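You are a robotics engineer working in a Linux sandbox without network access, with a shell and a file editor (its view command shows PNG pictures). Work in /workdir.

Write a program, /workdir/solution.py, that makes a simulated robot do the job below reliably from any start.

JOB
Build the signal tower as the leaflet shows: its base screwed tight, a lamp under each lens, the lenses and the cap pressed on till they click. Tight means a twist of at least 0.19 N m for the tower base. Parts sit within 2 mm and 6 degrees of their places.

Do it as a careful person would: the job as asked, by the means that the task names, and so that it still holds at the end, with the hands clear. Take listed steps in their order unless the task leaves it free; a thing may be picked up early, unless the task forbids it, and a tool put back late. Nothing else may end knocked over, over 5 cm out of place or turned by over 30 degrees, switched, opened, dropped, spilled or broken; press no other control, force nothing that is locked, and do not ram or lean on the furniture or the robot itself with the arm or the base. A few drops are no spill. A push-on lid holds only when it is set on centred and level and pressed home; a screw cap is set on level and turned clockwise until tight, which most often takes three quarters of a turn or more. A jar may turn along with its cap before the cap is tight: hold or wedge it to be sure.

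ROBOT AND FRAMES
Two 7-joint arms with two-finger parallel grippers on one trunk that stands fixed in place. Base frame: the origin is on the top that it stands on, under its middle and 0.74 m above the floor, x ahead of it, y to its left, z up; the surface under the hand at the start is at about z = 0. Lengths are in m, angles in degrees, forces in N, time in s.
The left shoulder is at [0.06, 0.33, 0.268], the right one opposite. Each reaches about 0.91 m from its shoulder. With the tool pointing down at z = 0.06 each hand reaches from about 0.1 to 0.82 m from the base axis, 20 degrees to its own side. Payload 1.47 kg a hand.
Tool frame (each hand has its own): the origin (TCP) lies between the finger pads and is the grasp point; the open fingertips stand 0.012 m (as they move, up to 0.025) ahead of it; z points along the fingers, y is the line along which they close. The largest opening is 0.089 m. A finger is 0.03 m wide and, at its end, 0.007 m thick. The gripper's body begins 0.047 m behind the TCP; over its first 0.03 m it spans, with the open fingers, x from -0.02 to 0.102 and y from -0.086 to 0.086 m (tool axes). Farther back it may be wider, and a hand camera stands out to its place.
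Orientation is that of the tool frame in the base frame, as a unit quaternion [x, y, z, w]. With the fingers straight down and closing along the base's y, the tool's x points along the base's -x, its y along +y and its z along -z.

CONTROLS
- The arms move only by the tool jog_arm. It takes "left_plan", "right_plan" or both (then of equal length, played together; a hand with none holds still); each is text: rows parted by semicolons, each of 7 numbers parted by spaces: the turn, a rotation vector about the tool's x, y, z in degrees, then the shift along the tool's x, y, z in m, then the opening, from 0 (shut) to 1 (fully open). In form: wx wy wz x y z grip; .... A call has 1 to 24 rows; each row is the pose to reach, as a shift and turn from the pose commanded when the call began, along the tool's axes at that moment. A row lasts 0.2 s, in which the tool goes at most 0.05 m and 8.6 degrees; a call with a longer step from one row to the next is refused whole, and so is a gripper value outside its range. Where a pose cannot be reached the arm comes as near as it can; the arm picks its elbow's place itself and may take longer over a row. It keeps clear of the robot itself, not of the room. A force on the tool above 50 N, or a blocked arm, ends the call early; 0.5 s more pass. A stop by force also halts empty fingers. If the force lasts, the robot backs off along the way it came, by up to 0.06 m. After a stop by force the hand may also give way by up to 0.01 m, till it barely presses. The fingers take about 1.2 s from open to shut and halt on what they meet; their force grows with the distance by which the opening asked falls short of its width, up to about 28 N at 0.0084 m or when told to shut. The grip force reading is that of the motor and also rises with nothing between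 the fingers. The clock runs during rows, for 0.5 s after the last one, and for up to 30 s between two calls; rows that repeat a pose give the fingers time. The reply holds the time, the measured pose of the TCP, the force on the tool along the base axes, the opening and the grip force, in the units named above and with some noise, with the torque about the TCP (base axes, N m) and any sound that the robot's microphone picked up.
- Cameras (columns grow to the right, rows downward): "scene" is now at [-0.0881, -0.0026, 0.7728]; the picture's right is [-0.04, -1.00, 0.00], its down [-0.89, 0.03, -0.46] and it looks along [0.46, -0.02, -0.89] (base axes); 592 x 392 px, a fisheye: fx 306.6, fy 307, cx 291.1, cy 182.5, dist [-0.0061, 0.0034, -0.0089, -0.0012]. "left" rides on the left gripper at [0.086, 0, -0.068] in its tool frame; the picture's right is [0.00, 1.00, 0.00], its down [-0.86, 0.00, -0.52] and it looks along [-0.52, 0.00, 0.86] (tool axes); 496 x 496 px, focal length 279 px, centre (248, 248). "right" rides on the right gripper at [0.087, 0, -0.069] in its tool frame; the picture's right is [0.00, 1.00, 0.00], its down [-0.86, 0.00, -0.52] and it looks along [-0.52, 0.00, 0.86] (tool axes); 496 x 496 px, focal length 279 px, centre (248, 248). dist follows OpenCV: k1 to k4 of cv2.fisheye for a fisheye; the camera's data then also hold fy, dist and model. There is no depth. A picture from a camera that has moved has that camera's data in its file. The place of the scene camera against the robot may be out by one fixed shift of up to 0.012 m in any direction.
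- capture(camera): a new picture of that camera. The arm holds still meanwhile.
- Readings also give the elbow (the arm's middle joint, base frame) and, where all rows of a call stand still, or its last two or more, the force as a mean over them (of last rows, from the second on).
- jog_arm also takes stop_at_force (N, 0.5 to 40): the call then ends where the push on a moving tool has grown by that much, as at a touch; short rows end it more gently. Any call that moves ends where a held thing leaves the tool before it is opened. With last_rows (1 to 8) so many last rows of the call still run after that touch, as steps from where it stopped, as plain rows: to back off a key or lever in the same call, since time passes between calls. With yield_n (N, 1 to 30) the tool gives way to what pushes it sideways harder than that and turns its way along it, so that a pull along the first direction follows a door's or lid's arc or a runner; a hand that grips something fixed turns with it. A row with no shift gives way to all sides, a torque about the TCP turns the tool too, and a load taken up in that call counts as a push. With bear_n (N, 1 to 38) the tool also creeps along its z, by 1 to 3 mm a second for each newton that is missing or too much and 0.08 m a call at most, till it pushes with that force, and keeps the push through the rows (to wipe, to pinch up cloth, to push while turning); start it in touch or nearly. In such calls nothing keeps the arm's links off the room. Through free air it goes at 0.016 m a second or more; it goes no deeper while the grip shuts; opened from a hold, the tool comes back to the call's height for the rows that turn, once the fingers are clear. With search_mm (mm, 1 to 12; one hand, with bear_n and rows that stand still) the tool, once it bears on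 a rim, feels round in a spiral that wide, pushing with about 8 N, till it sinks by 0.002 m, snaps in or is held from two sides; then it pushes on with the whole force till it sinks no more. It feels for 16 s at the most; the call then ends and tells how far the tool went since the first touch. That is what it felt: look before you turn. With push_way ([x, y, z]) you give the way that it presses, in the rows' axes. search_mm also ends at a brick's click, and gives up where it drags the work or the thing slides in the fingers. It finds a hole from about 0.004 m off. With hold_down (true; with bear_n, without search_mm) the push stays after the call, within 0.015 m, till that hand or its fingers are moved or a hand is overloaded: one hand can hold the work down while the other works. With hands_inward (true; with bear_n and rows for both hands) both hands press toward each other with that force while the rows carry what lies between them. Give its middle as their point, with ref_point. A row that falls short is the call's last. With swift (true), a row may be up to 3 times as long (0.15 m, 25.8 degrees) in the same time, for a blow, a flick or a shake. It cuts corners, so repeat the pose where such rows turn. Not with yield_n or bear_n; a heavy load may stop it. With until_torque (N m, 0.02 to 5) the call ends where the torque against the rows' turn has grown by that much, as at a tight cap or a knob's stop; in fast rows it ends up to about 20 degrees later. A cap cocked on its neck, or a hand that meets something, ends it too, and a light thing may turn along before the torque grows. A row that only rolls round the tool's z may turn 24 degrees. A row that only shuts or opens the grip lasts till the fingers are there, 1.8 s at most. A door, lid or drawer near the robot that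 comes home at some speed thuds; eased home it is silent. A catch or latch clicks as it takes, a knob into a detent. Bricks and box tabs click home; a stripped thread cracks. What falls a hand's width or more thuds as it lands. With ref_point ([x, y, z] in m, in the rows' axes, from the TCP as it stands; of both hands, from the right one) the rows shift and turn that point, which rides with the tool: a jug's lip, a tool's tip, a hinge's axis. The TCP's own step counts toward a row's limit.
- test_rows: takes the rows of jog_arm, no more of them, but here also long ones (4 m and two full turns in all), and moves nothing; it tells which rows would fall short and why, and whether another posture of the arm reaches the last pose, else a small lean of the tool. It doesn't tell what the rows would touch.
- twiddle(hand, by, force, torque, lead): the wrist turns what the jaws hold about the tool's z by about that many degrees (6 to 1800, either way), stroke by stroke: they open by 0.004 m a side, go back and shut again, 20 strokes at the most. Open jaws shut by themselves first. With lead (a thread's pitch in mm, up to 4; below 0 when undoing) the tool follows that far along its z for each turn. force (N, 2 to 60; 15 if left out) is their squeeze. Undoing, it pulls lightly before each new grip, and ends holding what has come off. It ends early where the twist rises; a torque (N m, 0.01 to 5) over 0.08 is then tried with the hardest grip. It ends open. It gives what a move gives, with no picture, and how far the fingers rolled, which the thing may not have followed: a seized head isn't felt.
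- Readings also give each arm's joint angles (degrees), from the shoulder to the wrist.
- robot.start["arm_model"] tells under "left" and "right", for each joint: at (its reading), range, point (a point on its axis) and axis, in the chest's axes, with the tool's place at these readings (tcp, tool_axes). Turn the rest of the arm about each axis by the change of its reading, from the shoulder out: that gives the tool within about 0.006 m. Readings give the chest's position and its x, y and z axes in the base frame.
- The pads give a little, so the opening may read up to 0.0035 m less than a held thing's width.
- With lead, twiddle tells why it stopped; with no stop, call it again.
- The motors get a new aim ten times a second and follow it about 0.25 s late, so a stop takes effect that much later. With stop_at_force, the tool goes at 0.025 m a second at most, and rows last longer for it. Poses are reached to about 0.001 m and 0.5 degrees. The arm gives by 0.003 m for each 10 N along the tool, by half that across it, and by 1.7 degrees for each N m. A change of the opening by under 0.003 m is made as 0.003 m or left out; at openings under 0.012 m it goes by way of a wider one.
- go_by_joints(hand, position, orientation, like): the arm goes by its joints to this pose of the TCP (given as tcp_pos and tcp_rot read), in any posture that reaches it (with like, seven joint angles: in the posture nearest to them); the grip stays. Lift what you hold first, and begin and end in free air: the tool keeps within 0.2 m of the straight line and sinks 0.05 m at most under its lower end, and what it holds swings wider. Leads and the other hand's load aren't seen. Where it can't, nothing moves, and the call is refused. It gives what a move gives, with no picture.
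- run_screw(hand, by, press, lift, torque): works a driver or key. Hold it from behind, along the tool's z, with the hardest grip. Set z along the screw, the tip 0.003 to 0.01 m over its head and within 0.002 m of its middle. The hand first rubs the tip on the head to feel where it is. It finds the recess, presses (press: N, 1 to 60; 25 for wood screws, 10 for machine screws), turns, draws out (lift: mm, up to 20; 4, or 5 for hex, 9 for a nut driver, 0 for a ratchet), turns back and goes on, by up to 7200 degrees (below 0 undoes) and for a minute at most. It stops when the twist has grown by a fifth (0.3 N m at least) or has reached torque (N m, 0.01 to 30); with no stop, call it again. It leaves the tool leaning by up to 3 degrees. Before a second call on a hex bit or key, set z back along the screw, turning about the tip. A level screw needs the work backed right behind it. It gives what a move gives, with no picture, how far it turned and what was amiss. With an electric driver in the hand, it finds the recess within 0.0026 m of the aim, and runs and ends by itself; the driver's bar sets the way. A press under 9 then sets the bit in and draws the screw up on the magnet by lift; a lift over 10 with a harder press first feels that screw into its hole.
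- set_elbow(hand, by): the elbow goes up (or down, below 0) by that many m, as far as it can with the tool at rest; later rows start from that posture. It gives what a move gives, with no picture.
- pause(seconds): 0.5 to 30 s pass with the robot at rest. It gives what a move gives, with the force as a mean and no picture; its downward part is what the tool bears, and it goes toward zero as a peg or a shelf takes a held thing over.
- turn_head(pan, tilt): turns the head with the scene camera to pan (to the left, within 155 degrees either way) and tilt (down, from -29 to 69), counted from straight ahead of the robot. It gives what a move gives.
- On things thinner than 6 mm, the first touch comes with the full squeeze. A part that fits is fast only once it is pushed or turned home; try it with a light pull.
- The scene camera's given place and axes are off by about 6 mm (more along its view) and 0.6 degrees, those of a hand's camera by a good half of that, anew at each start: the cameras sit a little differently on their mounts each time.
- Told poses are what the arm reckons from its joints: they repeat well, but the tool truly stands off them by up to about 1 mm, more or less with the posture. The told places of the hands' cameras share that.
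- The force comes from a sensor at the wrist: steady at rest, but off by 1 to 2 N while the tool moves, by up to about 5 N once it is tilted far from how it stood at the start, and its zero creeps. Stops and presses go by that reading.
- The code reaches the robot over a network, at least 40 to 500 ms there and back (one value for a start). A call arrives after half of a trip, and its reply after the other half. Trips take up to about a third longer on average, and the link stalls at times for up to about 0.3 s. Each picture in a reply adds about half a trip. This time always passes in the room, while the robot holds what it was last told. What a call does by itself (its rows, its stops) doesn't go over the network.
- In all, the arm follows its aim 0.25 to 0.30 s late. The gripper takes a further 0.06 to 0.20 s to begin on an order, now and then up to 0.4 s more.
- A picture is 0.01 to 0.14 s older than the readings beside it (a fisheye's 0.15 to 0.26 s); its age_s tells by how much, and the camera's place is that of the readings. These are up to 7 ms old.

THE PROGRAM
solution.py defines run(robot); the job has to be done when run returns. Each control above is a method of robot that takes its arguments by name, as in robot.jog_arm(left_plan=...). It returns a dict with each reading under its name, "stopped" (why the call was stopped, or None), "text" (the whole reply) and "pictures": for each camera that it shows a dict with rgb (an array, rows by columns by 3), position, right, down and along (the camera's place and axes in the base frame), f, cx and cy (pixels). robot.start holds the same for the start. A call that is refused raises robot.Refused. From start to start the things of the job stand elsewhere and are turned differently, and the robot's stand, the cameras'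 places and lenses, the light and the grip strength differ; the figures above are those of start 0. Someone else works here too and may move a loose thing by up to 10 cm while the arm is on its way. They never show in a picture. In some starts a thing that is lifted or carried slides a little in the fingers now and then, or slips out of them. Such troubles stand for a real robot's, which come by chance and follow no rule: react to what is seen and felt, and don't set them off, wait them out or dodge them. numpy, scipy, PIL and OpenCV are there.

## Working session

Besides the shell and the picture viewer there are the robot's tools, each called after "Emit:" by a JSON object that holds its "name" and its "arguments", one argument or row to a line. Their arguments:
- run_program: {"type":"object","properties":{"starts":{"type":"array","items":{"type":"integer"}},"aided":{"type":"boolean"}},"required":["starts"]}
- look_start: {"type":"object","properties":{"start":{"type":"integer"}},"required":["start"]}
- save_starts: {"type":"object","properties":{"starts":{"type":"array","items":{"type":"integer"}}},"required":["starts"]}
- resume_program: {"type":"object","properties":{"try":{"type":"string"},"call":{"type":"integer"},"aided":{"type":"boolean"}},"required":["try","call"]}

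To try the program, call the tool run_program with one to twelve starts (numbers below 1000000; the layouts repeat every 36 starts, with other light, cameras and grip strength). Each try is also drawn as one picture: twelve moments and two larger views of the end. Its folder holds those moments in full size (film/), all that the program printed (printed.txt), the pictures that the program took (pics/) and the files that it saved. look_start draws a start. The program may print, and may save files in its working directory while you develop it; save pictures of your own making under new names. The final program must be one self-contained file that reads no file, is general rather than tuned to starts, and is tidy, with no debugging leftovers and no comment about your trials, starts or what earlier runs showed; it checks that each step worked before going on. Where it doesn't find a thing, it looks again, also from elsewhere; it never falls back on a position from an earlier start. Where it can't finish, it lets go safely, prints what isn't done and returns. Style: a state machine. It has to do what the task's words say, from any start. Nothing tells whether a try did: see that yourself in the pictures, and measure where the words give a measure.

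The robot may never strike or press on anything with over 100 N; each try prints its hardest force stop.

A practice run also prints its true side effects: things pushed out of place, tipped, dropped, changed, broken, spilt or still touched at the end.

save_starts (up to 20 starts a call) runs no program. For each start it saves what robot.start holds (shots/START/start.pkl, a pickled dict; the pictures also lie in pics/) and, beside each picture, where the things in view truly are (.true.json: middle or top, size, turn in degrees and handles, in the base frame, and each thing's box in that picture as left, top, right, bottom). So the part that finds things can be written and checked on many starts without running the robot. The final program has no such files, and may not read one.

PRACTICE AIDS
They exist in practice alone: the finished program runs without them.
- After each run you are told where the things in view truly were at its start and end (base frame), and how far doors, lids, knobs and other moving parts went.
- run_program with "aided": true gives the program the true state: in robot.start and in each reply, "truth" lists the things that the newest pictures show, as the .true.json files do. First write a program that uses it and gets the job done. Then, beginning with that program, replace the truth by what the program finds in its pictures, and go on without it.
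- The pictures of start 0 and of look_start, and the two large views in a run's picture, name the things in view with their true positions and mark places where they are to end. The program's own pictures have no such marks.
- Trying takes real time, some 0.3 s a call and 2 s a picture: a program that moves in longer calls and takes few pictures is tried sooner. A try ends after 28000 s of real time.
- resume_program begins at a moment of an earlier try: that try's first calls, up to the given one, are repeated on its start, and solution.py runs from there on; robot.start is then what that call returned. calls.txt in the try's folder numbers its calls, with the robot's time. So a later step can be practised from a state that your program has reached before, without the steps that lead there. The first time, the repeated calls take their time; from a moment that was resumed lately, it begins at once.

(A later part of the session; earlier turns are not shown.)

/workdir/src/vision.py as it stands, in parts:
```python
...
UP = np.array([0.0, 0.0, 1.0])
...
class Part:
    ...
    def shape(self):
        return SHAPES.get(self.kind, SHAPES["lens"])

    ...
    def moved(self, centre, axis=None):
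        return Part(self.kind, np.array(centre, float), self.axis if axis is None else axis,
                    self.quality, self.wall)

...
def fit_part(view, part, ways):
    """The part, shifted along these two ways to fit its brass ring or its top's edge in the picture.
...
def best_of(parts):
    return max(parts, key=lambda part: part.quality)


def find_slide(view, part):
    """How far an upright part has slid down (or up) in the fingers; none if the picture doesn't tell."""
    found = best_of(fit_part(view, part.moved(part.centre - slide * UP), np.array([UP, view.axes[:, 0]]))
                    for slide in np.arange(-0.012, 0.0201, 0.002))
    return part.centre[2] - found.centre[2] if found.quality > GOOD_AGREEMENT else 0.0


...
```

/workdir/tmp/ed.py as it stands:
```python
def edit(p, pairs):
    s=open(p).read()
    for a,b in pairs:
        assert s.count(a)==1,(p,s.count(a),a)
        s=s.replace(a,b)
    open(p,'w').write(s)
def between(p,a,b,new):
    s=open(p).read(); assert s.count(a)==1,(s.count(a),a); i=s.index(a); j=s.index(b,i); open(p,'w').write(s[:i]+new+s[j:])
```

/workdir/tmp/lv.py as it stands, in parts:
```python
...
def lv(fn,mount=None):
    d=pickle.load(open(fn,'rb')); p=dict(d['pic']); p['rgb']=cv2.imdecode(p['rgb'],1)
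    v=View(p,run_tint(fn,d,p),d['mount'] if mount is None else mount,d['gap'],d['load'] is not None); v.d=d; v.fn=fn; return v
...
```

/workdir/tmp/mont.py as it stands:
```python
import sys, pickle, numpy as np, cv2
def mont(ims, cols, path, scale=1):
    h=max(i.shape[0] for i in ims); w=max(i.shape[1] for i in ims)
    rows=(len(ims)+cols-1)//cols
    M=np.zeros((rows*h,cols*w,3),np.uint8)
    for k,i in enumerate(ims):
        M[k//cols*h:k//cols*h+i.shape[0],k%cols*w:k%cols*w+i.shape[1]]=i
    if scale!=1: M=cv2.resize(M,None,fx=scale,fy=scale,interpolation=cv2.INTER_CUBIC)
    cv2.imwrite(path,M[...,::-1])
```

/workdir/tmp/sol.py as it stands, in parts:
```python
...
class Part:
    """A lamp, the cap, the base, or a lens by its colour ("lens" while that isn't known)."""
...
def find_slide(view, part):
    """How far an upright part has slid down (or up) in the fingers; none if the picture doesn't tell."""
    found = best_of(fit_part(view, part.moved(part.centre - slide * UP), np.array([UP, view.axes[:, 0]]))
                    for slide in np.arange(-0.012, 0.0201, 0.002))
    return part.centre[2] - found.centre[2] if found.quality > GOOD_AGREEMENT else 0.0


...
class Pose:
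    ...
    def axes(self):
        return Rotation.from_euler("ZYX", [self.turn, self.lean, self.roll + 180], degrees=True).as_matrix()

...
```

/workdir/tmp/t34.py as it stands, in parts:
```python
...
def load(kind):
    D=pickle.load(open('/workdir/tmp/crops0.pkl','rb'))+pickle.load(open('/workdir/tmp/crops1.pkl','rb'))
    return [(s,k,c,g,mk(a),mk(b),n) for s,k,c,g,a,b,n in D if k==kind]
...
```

View /workdir/tmp/a.png

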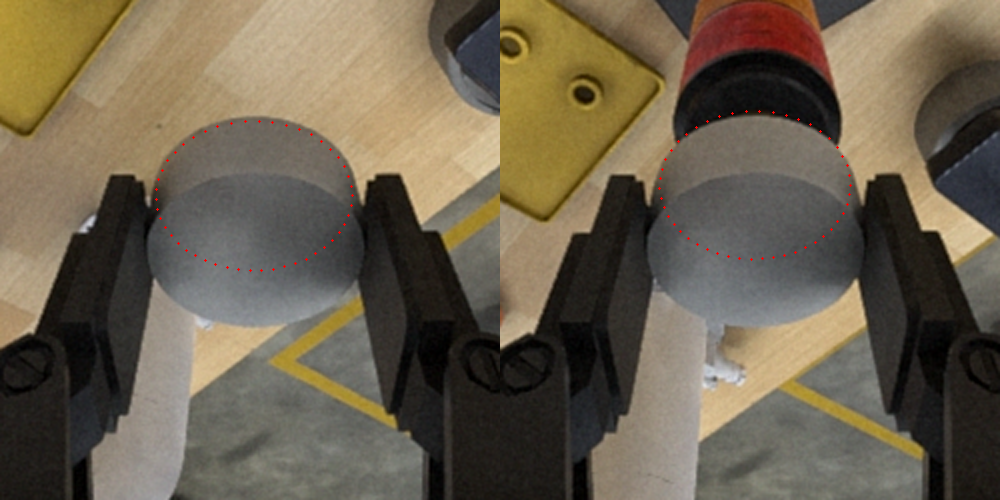

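```bash
cd /workdir && sed -n 1,403p src/vision.py
```

```text
"""Builds the signal tower: the base, four times a lamp and a lens, then the cap.

The class Job at the end is the state machine. It surveys the table with the hand cameras
and calibrates them on the foot's bolts. Then each part goes through

    CHOOSE > APPROACH > GRIP > CARRY > SEAT > SCREW or PRESS > INSPECT

and counts as built only once INSPECT has measured it in its place. SEARCH looks for a part
that is missing, SET_DOWN stands a fallen one up, CLEAR takes off what sits amiss, MEND presses
on a lens that has come loose, and RECOVER frees the hand after any trouble.

Lengths are in m, angles in degrees, forces in N; places are in the robot's base frame.
"""
from dataclasses import astuple, dataclass, field, replace
from enum import Enum, auto
from itertools import permutations, product

import cv2
import numpy as np
from scipy import ndimage
from scipy.optimize import least_squares
from scipy.spatial.transform import Rotation

# ---------------------------------------------------------------------------- the kit

LEAFLET = ("base", "lamp", "green", "lamp", "blue", "lamp", "orange", "lamp", "red", "cap")

UP = np.array([0.0, 0.0, 1.0])
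PLATE_HALF, PLATE_TOP, STUD_TOP = 0.070, 0.014, 0.034
BASE_SEAT, BASE_LOOSE, THREAD_PITCH = 0.020, 0.028, 0.0025
BOLT_CIRCLE, BOLT_RADIUS, BOLT_TOP = 0.0764, 0.0047, 0.016
RING_RADIUS, SPIGOT, SOCKET_DEPTH = 0.0091, 0.006, 0.010
TRAY_FLOOR, TRAY_RIM, TRAY_SIDES = 0.004, 0.013, (0.17, 0.25)

# What a pixel shows.
WOOD, YELLOW, DARK, GREY, WHITE, GREEN, BLUE, RED, ORANGE, UNSEEN = range(10)
LENS_COLOURS = {GREEN: "green", BLUE: "blue", RED: "red", ORANGE: "orange"}

# How well each sort of pixel (columns, as above) agrees with each surface of a part (rows).
NOTHING, BLACK, RIBBED, TINTED, PLAIN, LEDS, METAL, MIXED = range(8)
AGREEMENT = np.float32([
    [0, 0, 0, 0, 0, 0, 0, 0, 0, 0],
    [-1, -1, 1, 0.7, -0.3, -0.5, -0.5, -0.5, -0.5, 0],
    [-1, -1, 1, 0.7, 0, -0.5, -0.5, -0.5, -0.5, 0],
    [-0.6, -1, 0, 0.3, 0.3, 1, 1, 1, 1, 0],
    [-0.7, -2, -0.5, 0.7, 1, -1, -1, -1, -1, 0],
    [0, -0.1, -0.3, 0.4, 0.6, -1, -1, -1, -0.3, 0],
    [-0.1, -0.1, 0.3, 0.9, 0.6, -1, -1, -1, -0.3, 0],
    [0.8, 0.8, 0.6, 0.6, 0.3, -0.5, -0.5, -0.5, 0.3, 0]])


@dataclass(frozen=True)
class Shape:
    """A round part; each section is (from, to, radius, side, lower face, upper face)."""
    height: float
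    radius: float
    sections: tuple
    mark: tuple             # height and radius of the circle by which it is measured
    grip_depth: float       # how far the fingertips reach down from its top


SHAPES = {
    "base": Shape(0.040, 0.025, ((0, 0.034, 0.025, RIBBED, BLACK, BLACK),
                                 (0.034, 0.040, 0.021, BLACK, BLACK, BLACK)),
                  (0.0402, RING_RADIUS), 0.026),
    "lens": Shape(0.044, 0.025, ((0, 0.033, 0.024, TINTED, TINTED, BLACK),
                                 (0.033, 0.038, 0.025, BLACK, BLACK, BLACK),
                                 (0.038, 0.044, 0.021, BLACK, BLACK, BLACK)),
                  (0.0442, RING_RADIUS), 0.030),
    "lamp": Shape(0.032, 0.009, ((0, 0.010, 0.0065, METAL, METAL, METAL),
                                 (0.010, 0.029, 0.009, LEDS, PLAIN, PLAIN),
                                 (0.029, 0.032, 0.0085, PLAIN, PLAIN, PLAIN)),
                  (0.0297, 0.0091), 0.016),
    "cap": Shape(0.020, 0.025, ((0, 0.020, 0.025, METAL, PLAIN, PLAIN),),
                 (0.0180, 0.0238), 0.013),
}


def heading(angle):
    """The level unit vector at this azimuth."""
    return np.array([np.cos(np.radians(angle)), np.sin(np.radians(angle)), 0.0])


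def azimuth(vector):
    return float(np.degrees(np.arctan2(vector[1], vector[0])))


def wrap(angle):
    return (angle + 180.0) % 360.0 - 180.0


def apart(a, b):
    """The level distance between two places."""
    return float(np.hypot(a[0] - b[0], a[1] - b[1]))


def circle(centre, radius, axis=UP, count=48):
    a = np.cross(axis, [1.0, 0, 0] if abs(axis[0]) < 0.7 else [0, 1.0, 0])
    a /= np.linalg.norm(a)
    turn = np.linspace(0, 2 * np.pi, count, endpoint=False)[:, None]
    return centre + radius * (np.cos(turn) * a + np.sin(turn) * np.cross(axis, a))


def rings(centre, *radii):
    return np.vstack([circle(centre, radius, count=24) for radius in radii])


@dataclass(eq=False)
class Part:
    """A lamp, the cap, the base, or a lens by its colour ("lens" while that isn't known)."""
    kind: str
    centre: np.ndarray
    axis: np.ndarray = field(default_factory=UP.copy)       # from its bottom to its top
    quality: float = 1.0
    wall: np.ndarray = field(default_factory=lambda: np.zeros(10))      # pixels seen of each sort

    @property
    def family(self):
        return self.kind if self.kind in ("lamp", "cap") else "socket"

    @property
    def shape(self):
        return SHAPES.get(self.kind, SHAPES["lens"])

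    @property
    def upright(self):
        return self.axis[2] > 0.7

    @property
    def lying(self):
        return abs(self.axis[2]) <= 0.7

    @property
    def half_height(self):
        return self.shape.radius if self.lying else self.shape.height / 2

    @property
    def top(self):
        """Its highest point over its middle."""
        return self.centre + self.half_height * UP

    def at(self, height):
        """The point on its axis at this height above its own bottom."""
        return self.centre + self.axis * (height - self.shape.height / 2)

    def width(self, way):
        """How wide it is between fingers that close along this way."""
        return self.shape.height if abs(self.axis @ way) > 0.7 else 2 * self.shape.radius

    def moved(self, centre, axis=None):
        return Part(self.kind, np.array(centre, float), self.axis if axis is None else axis,
                    self.quality, self.wall)

    def overlaps(self, other):
        return apart(self.centre, other.centre) < 0.7 * (self.shape.radius + other.shape.radius)

    def identify(self, wall):
        """Takes its kind from what was seen of its wall; its top stays where it is."""
        top = self.top
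        self.wall, self.kind = wall, wall_kind(wall)
        self.centre = top - self.half_height * UP

    def outline(self):
        return np.vstack([circle(self.at(height), section[2], self.axis, 24)
                          for section in self.shape.sections for height in section[:2]])

    def mark(self, wider=0.0):
        height, radius = self.shape.mark
        return circle(self.at(height), radius + wider, self.axis)


@dataclass
class Foot:
    """The square plate with the threaded stud on which the tower stands."""
    centre: np.ndarray      # on the table, under the stud
    turn: float
    seen: dict = None       # the pixels of the bolts by which it was found

    def corners(self, radius, z):
        return np.array([self.centre + radius * heading(self.turn + 45 + 90 * k) + z * UP
                         for k in range(4)])

    def bolts(self):
        return self.corners(BOLT_CIRCLE, BOLT_TOP)

    def plate(self, wider=0.0):
        return self.corners((PLATE_HALF + wider) * np.sqrt(2), PLATE_TOP)


# ---------------------------------------------------------------------------- pictures

PEDESTALS = {"left": np.array([0.06, 0.33, 0.0]), "right": np.array([0.06, -0.33, 0.0])}
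PEDESTAL_RADIUS, TRUNK_RADIUS = 0.066, 0.062
FINGER_ROW, PALM_ROW, HELD_ROW = 268, 425, 235
STATIONS = 72               # at so many places an edge is traced
LEAST_AGREEMENT, GOOD_AGREEMENT = 0.45, 0.55

MOUNT_SPREAD = np.array([0.003, 0.003, 0.007, 0.006, 0.006, 0.006])     # shift in m, turn in radians
WOOD_TINT = np.float32([1.0, 0.79, 0.57])
GLARE = 252                 # from here on red is clipped, and wood looks paler than it is

# Mixes of red, green and blue in which an edge stands out.
BRIGHTNESS = np.float32([0.33, 0.33, 0.33])
NEUTRALITY = np.float32([-0.5, 0.0, 1.0])
BRASS = np.float32([0.7, 0.3, -0.4])


def wood_tint(rgb):
    """The ratio of red, green and blue on the table's wood, which tells the camera's colour cast."""
    pixels = rgb[:FINGER_ROW:2, ::2].reshape(-1, 3).astype(np.float32)
    pixels = pixels[(pixels[:, 0] > 50) & (pixels.max(axis=1) < GLARE)]
    tints, tint = pixels / pixels[:, :1], WOOD_TINT
    for spread in (0.45, 0.2, 0.13, 0.13):
        wood = (np.abs(tints - tint) < spread).all(axis=1)
        if wood.sum() > 1000:
            tint = np.median(tints[wood], axis=0)
    return tint


def classify(image):
    """Sorts the pixels by colour, with the table's own brightness as the measure."""
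    image = cv2.GaussianBlur(image, (0, 0), 0.6)
    r, g, b = image.transpose(2, 0, 1)
    top = image.max(axis=2)
    saturation = 1 - image.min(axis=2) / top
    warm = (saturation > 0.3) & (r >= g) & (g > 0.66 * r) & (g > b)
    light = top / (np.percentile(r[warm], 60) if warm.sum() > 2000 else 165.0)
    neutral = saturation < np.select([b > r, r > GLARE], [0.4, 0.18], 0.26)
    tests = [(light < 0.16, DARK),
             (g > 1.25 * np.maximum(r, b), GREEN),
             ((b > 1.5 * r) & (b > 1.25 * g), BLUE),
             ((g < 0.36 * r) & (b < 0.45 * r), RED),
             ((light < 0.3) | ((light < 0.45) & (saturation < 0.45)), DARK),
             ((g < 0.66 * r) & (b < 0.36 * r), ORANGE),
             (neutral & (light < 0.72), GREY),
             (neutral, WHITE),
             (b < 0.37 * r, YELLOW)]
    return np.select(*zip(*tests), WOOD).astype(np.uint8)


class View:
    """A hand camera's picture, corrected for the camera's colour cast and for how it sits on its mount."""

    def __init__(self, picture, tint, mount, gap, holding=False):
        self.picture = picture
        self.rgb = (picture["rgb"].astype(np.float32) + 1) * np.float32(WOOD_TINT / tint)
        self.f = picture["f"]
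        self.middle = np.array([picture["cx"], picture["cy"]]) - 0.5
        axes = np.column_stack([picture["right"], picture["down"], picture["along"]])
        self.told_axes = Rotation.from_matrix(axes).as_matrix()
        self.set_mount(mount)
        rows, columns = np.indices(self.rgb.shape[:2])
        aside = np.abs(columns - self.middle[0])
        self.hand = (rows > PALM_ROW) | ((rows > FINGER_ROW) & (aside > self.f * gap / 0.28 - 8))
        if holding:
            self.hand |= (rows > HELD_ROW) & (aside < self.f * gap / 0.2 + 10)
        self.sorts = classify(self.rgb)
        self.paleness = np.minimum(self.rgb[..., 2] / self.rgb[..., 0], 1.0)

    def set_mount(self, mount):
        self.origin = self.picture["position"] + self.told_axes @ mount[:3]
        self.axes = self.told_axes @ Rotation.from_rotvec(mount[3:]).as_matrix()

    def project(self, points):
        local = (np.asarray(points) - self.origin) @ self.axes
        return local[..., :2] / np.maximum(local[..., 2:], 0.01) * self.f + self.middle

    def locate(self, pixels, z):
        """Where the rays through these pixels meet the level plane at z."""
        flat = (np.asarray(pixels, float) - self.middle) / self.f
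        rays = np.concatenate([flat, np.ones_like(flat[..., :1])], axis=-1) @ self.axes.T
        return self.origin + rays * (z - self.origin[2]) / np.minimum(rays[..., 2:], -0.05)

    def scale(self, point):
        """Pixels per metre at this point."""
        return self.f / max((point - self.origin) @ self.axes[:, 2], 0.01)

    def shows(self, points):
        """For each point, whether it lies in the picture and clear of the hand."""
        u, v = np.round(self.project(points)).astype(int).T
        rows, columns = self.hand.shape
        inside = (u > 1) & (u < columns - 2) & (v > 1) & (v < rows - 2)
        return inside & ~self.hand[v.clip(0, rows - 1), u.clip(0, columns - 1)]

    def sample(self, image, points):
        u, v = np.moveaxis(self.project(points), -1, 0)
        return ndimage.map_coordinates(image, [v, u], order=0, mode="nearest")

    def share(self, sorts, points):
        """The share of the shown points whose pixels are of these sorts."""
        points = points[self.shows(points)]
        return np.isin(self.sample(self.sorts, points), sorts).mean() if len(points) else 0.0

    def cover(self, points, grow=0):
        """The pixels within the hull of these points."""
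        mask = np.zeros(self.hand.shape, np.uint8)
        points = points[(points - self.origin) @ self.axes[:, 2] > 0.015]
        if len(points):
            fill_hull(mask, self.project(points), 1)
        return (cv2.dilate(mask, disc(grow)) if grow else mask) > 0


def on_table(places):
    """Whether these places lie where the hands work."""
    return (np.abs(places[..., 0] - 0.29) < 0.31) & (np.abs(places[..., 1]) < 0.66)


def disc(radius):
    size = 2 * int(round(radius)) + 1
    return cv2.getStructuringElement(cv2.MORPH_ELLIPSE, (size, size))


def fill_hull(image, pixels, value):
    hull = cv2.convexHull(np.round(np.clip(pixels, -5000, 5000) * 16).astype(np.int32))
    cv2.fillConvexPoly(image, hull, int(value), shift=4)


def column(centre, radius, top):
    """Points that span an upright cylinder on the table."""
    foot = np.array([centre[0], centre[1], 0.0])
    return np.vstack([circle(foot + z * UP, radius) for z in np.linspace(0, top, 6)])


# ---------------------------------------------------------------------------- fine measures

def trace(view, points, colour, reach, ridge=False):
    """Finds the edge (or thin line) of a convex figure near where its points project.

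    Returns the edge's pixels and its outward normals.
    """
    hull = cv2.convexHull(view.project(points).astype(np.float32))[:, 0].astype(float)
    hull = np.vstack([hull, hull[:1]])
    along = np.r_[0, np.cumsum(np.linalg.norm(np.diff(hull, axis=0), axis=1))]
    stations = np.linspace(0, along[-1], STATIONS, endpoint=False)
    guess = np.column_stack([np.interp(stations, along, hull[:, k]) for k in range(2)])
    tangents = np.roll(guess, -1, axis=0) - np.roll(guess, 1, axis=0)
    normals = tangents[:, ::-1] * [1, -1] / (np.linalg.norm(tangents, axis=1)[:, None] + 1e-9)
    normals *= np.sign(np.sum(normals * (guess - guess.mean(axis=0))))

    step, pad = 0.2, 20
    offsets = np.arange(-int(reach / step) - pad, int(reach / step) + pad + 1) * step
    u, v = np.moveaxis(guess[:, None] + normals[:, None] * offsets[:, None], -1, 0)
    profiles = ndimage.map_coordinates(view.rgb @ colour, [v, u], order=1, cval=np.nan)
    width = max(0.8, along[-1] / 100) if ridge else 0.8
    response = -ndimage.gaussian_filter1d(profiles, width / step, axis=1, order=2 if ridge else 1)
    response = np.nan_to_num(response[:, pad:-pad], nan=0.0)
    best = response.argmax(axis=1)
    strength = response.max(axis=1)
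    good = (best > 0) & (best < response.shape[1] - 1) & (strength > 0.3 * np.median(strength))
    return (guess + normals * offsets[best + pad][:, None])[good], normals[good]


def misfit(view, points, edge):
    """How far each traced pixel lies outside the figure that these points span."""
    pixels, normals = edge
    return np.sum(pixels * normals, axis=1) - (normals @ view.project(points).T).max(axis=1)


def fit_figure(view, figure, start, colour, ridge=False):
    """Fits figure(parameters) to its edge; returns them and the share of the edge that agrees."""
    values = np.array(start, float)
    for reach in (5.0, 3.0, 2.0):
        edge = trace(view, figure(values), colour, reach, ridge)
        if len(edge[0]) < 15:
            return values, 0.0
        values = least_squares(lambda trial: misfit(view, figure(trial), edge), values, loss="cauchy",
                               f_scale=reach / 5, x_scale=0.001, max_nfev=20).x
    points = figure(values)
    return values, np.sum(np.abs(misfit(view, points, edge)) < 0.5 + 0.0003 * view.scale(points[0])) / STATIONS


def shows_face(view, part, pale=(GREY, WHITE)):
    """Whether the picture has the colour of the part's top face where that would be."""
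    height, radius = part.shape.mark
    if part.family == "socket":
        return view.share((DARK, GREY), rings(part.at(height), 0.013, 0.017)) > 0.8
    return view.share(pale, rings(part.at(height), 0.25 * radius, 0.7 * radius)) > 0.8


def fit_part(view, part, ways):
    """The part, shifted along these two ways to fit its brass ring or its top's edge in the picture.

    Its quality is the share of that edge which agrees.
    """
    def placed(v):
        return part.moved(part.centre + v[:2] @ ways)

    socket = part.family == "socket"
    values, agreement = fit_figure(view, lambda v: placed(v).mark(v[2]), np.zeros(3),
                                   BRASS if socket else NEUTRALITY, ridge=socket)
    return replace(placed(values), quality=agreement if abs(values[2]) < 0.0015 else 0.0)


def measure(view, part):
    """The part's place at its present height; it may stand in the hand's shade."""
    found = fit_part(view, part, np.eye(3)[:2])
    return found if shows_face(view, found, pale=(DARK, GREY, WHITE)) else replace(found, quality=0.0)


def best_of(parts):
    return max(parts, key=lambda part: part.quality)
```

```bash
cd /workdir && export OMP_NUM_THREADS=1 && PYTHONPATH=tmp python3 - <<'E'
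from ed import *
edit('src/vision.py',[('''    found = best_of(fit_part(view, part.moved(part.centre - slide * UP), np.array([UP, view.axes[:, 0]]))
                    for slide in np.arange(-0.012, 0.0201, 0.002))
''','''    depth = part.shape.grip_depth
    found = best_of(fit_part(view, part.moved(part.centre - slide * UP), np.array([UP, view.axes[:, 0]]))
                    for slide in np.arange(-0.4 * depth, 0.7 * depth, 0.002))
''')])
E
./build.sh dev; cat tmp/t41.py; echo ----; cat tmp/t42.py
```

```text
1934 solution.py
import sys,pickle,os; sys.path.insert(0,'/workdir/tmp')
from lv import *
KN={'tower cap':'cap','tower base':'base','green lens':'green','blue lens':'blue','red lens':'red','orange lens':'orange'}
rows=[]; count=0; S=np.arange(-0.012,0.0201,0.002)
for f in sorted(glob.glob('/workdir/runs/0[3456]*/v*.pkl'))[int(sys.argv[1])::2]:
    if int(f[14:17])<34: continue
    d=pickle.load(open(f,'rb'))
    if not d['load'] or d['load'][0]=='lamp' or not d['truth']: continue
    kind=d['load'][0]; ax=Rotation.from_quat(d['rot']).as_matrix(); c=np.array(d['pos'])+ax@d['load'][1]
    T=[t for t in d['truth'] if KN.get(t['name'])==kind and np.linalg.norm(t['centre']-c)<0.02]
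    if not T: continue
    true=(c[2]-T[0]['centre'][2])*1000; count+=1
    if count%(2 if kind=='cap' else 5) and abs(true)<2.6: continue
    v=lv(f); part=Part(kind,c,ax@d['load'][2])
    F=[fit_part(v,part.moved(part.centre-s*UP),np.array([UP,v.axes[:,0]])) for s in S]
    rows.append((kind,true,[((c[2]-p.centre[2])*1000,p.quality) for p in F],f[14:-4],T[0]['tilt'],d['state']))
pickle.dump(rows,open(f'/workdir/tmp/g{sys.argv[1]}.pkl','wb'))
----
import pickle,numpy as np
R=pickle.load(open('/workdir/tmp/g0.pkl','rb'))+pickle.load(open('/workdir/tmp/g1.pkl','rb')); S=np.arange(-12,21,2)
for lo,hi in ((-2,14),(-10,18),(-12,20)):
  for cap in (0,1):
    E=[];bad=[]
    for k,t,F,n,tilt,st in R:
        if (k=='cap')!=cap: continue
        e,q=max([f for f,s in zip(F,S) if lo<=s<=hi],key=lambda f:f[1]); est=e if q>0.55 else 0
        E.append((est-t,q))
        if abs(est-t)>2.3: bad.append((round(t,1),round(e,1),round(q,2),n,tilt,st[0]))
    E=np.array(E); print(lo,hi,'cap' if cap else 'socket',len(E),'median',np.median(E[:,0]).round(2),'q',np.percentile(E[:,1],[1,5,50]).round(2)); print('    ',*[str(tuple(map(lambda x:x if isinstance(x,str) else float(x),b))) for b in bad])
```

```bash
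cd /workdir && export OMP_NUM_THREADS=1 && cat > tmp/t44.py <<'E'
import sys,pickle,os; sys.path.insert(0,'/workdir/tmp')
from lv import *
KN={'tower cap':'cap','tower base':'base','green lens':'green','blue lens':'blue','red lens':'red','orange lens':'orange'}
rows=[]; count=0
for f in sorted(glob.glob('/workdir/runs/0[3456]*/v*.pkl'))[int(sys.argv[1])::2]:
    if int(f[14:17])<34: continue
    d=pickle.load(open(f,'rb'))
    if not d['load'] or d['load'][0]=='lamp' or not d['truth']: continue
    kind=d['load'][0]; ax=Rotation.from_quat(d['rot']).as_matrix(); c=np.array(d['pos'])+ax@d['load'][1]
    T=[t for t in d['truth'] if KN.get(t['name'])==kind and np.linalg.norm(t['centre']-c)<0.025]
    if not T: continue
    true=(c[2]-T[0]['centre'][2])*1000; count+=1
    if kind!='cap' and count%6 and abs(true)<2.6: continue
    v=lv(f); part=Part(kind,c,ax@d['load'][2])
    rows.append((kind,true,find_slide(v,part)*1000,f[14:-4],T[0]['tilt'],d['state']))
pickle.dump(rows,open(f'/workdir/tmp/h{sys.argv[1]}.pkl','wb'))
E
(python3 tmp/t44.py 0 & python3 tmp/t44.py 1; wait); python3 - <<'E'
import pickle,numpy as np
R=pickle.load(open('/workdir/tmp/h0.pkl','rb'))+pickle.load(open('/workdir/tmp/h1.pkl','rb'))
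for cap in (0,1):
    r=[x for x in R if (x[0]=='cap')==cap]
    e=np.array([x[2]-x[1] for x in r]); print('cap' if cap else 'socket',len(r),np.percentile(e,[0,1,5,50,95,99,100]).round(1))
    for x in r:
        if abs(x[2]-x[1])>2.3: print('  ',x[0],round(float(x[1]),1),round(float(x[2]),1),x[3:])
E
```

```text
socket 178 [-5.4 -2.  -0.9  0.2  1.   1.3  1.4]
   green -4.0 -9.2 ('041_start6/v0139', 16, 'CARRY')
   green -4.9 -10.4 ('041_start6/v0142', 16, 'SEAT')
cap 195 [-5.  -3.5 -1.   0.3  1.4  2.4 17.9]
   cap 3.5 0.0 ('035_start47/v0373', 28, 'CARRY')
   cap 5.0 0.0 ('035_start47/v0377', 11, 'CARRY')
   cap 4.4 0.0 ('035_start47/v0375', 11, 'CARRY')
   cap -0.9 1.5 ('037_start49/v0386', 0, 'SEAT')
   cap -1.9 0.6 ('037_start56/v0380', 1, 'CARRY')
   cap -0.8 1.5 ('061_start2020/v0408', 0, 'CARRY')
   cap -17.9 0.0 ('062_start2034/v0422', 0, 'SEAT')
```

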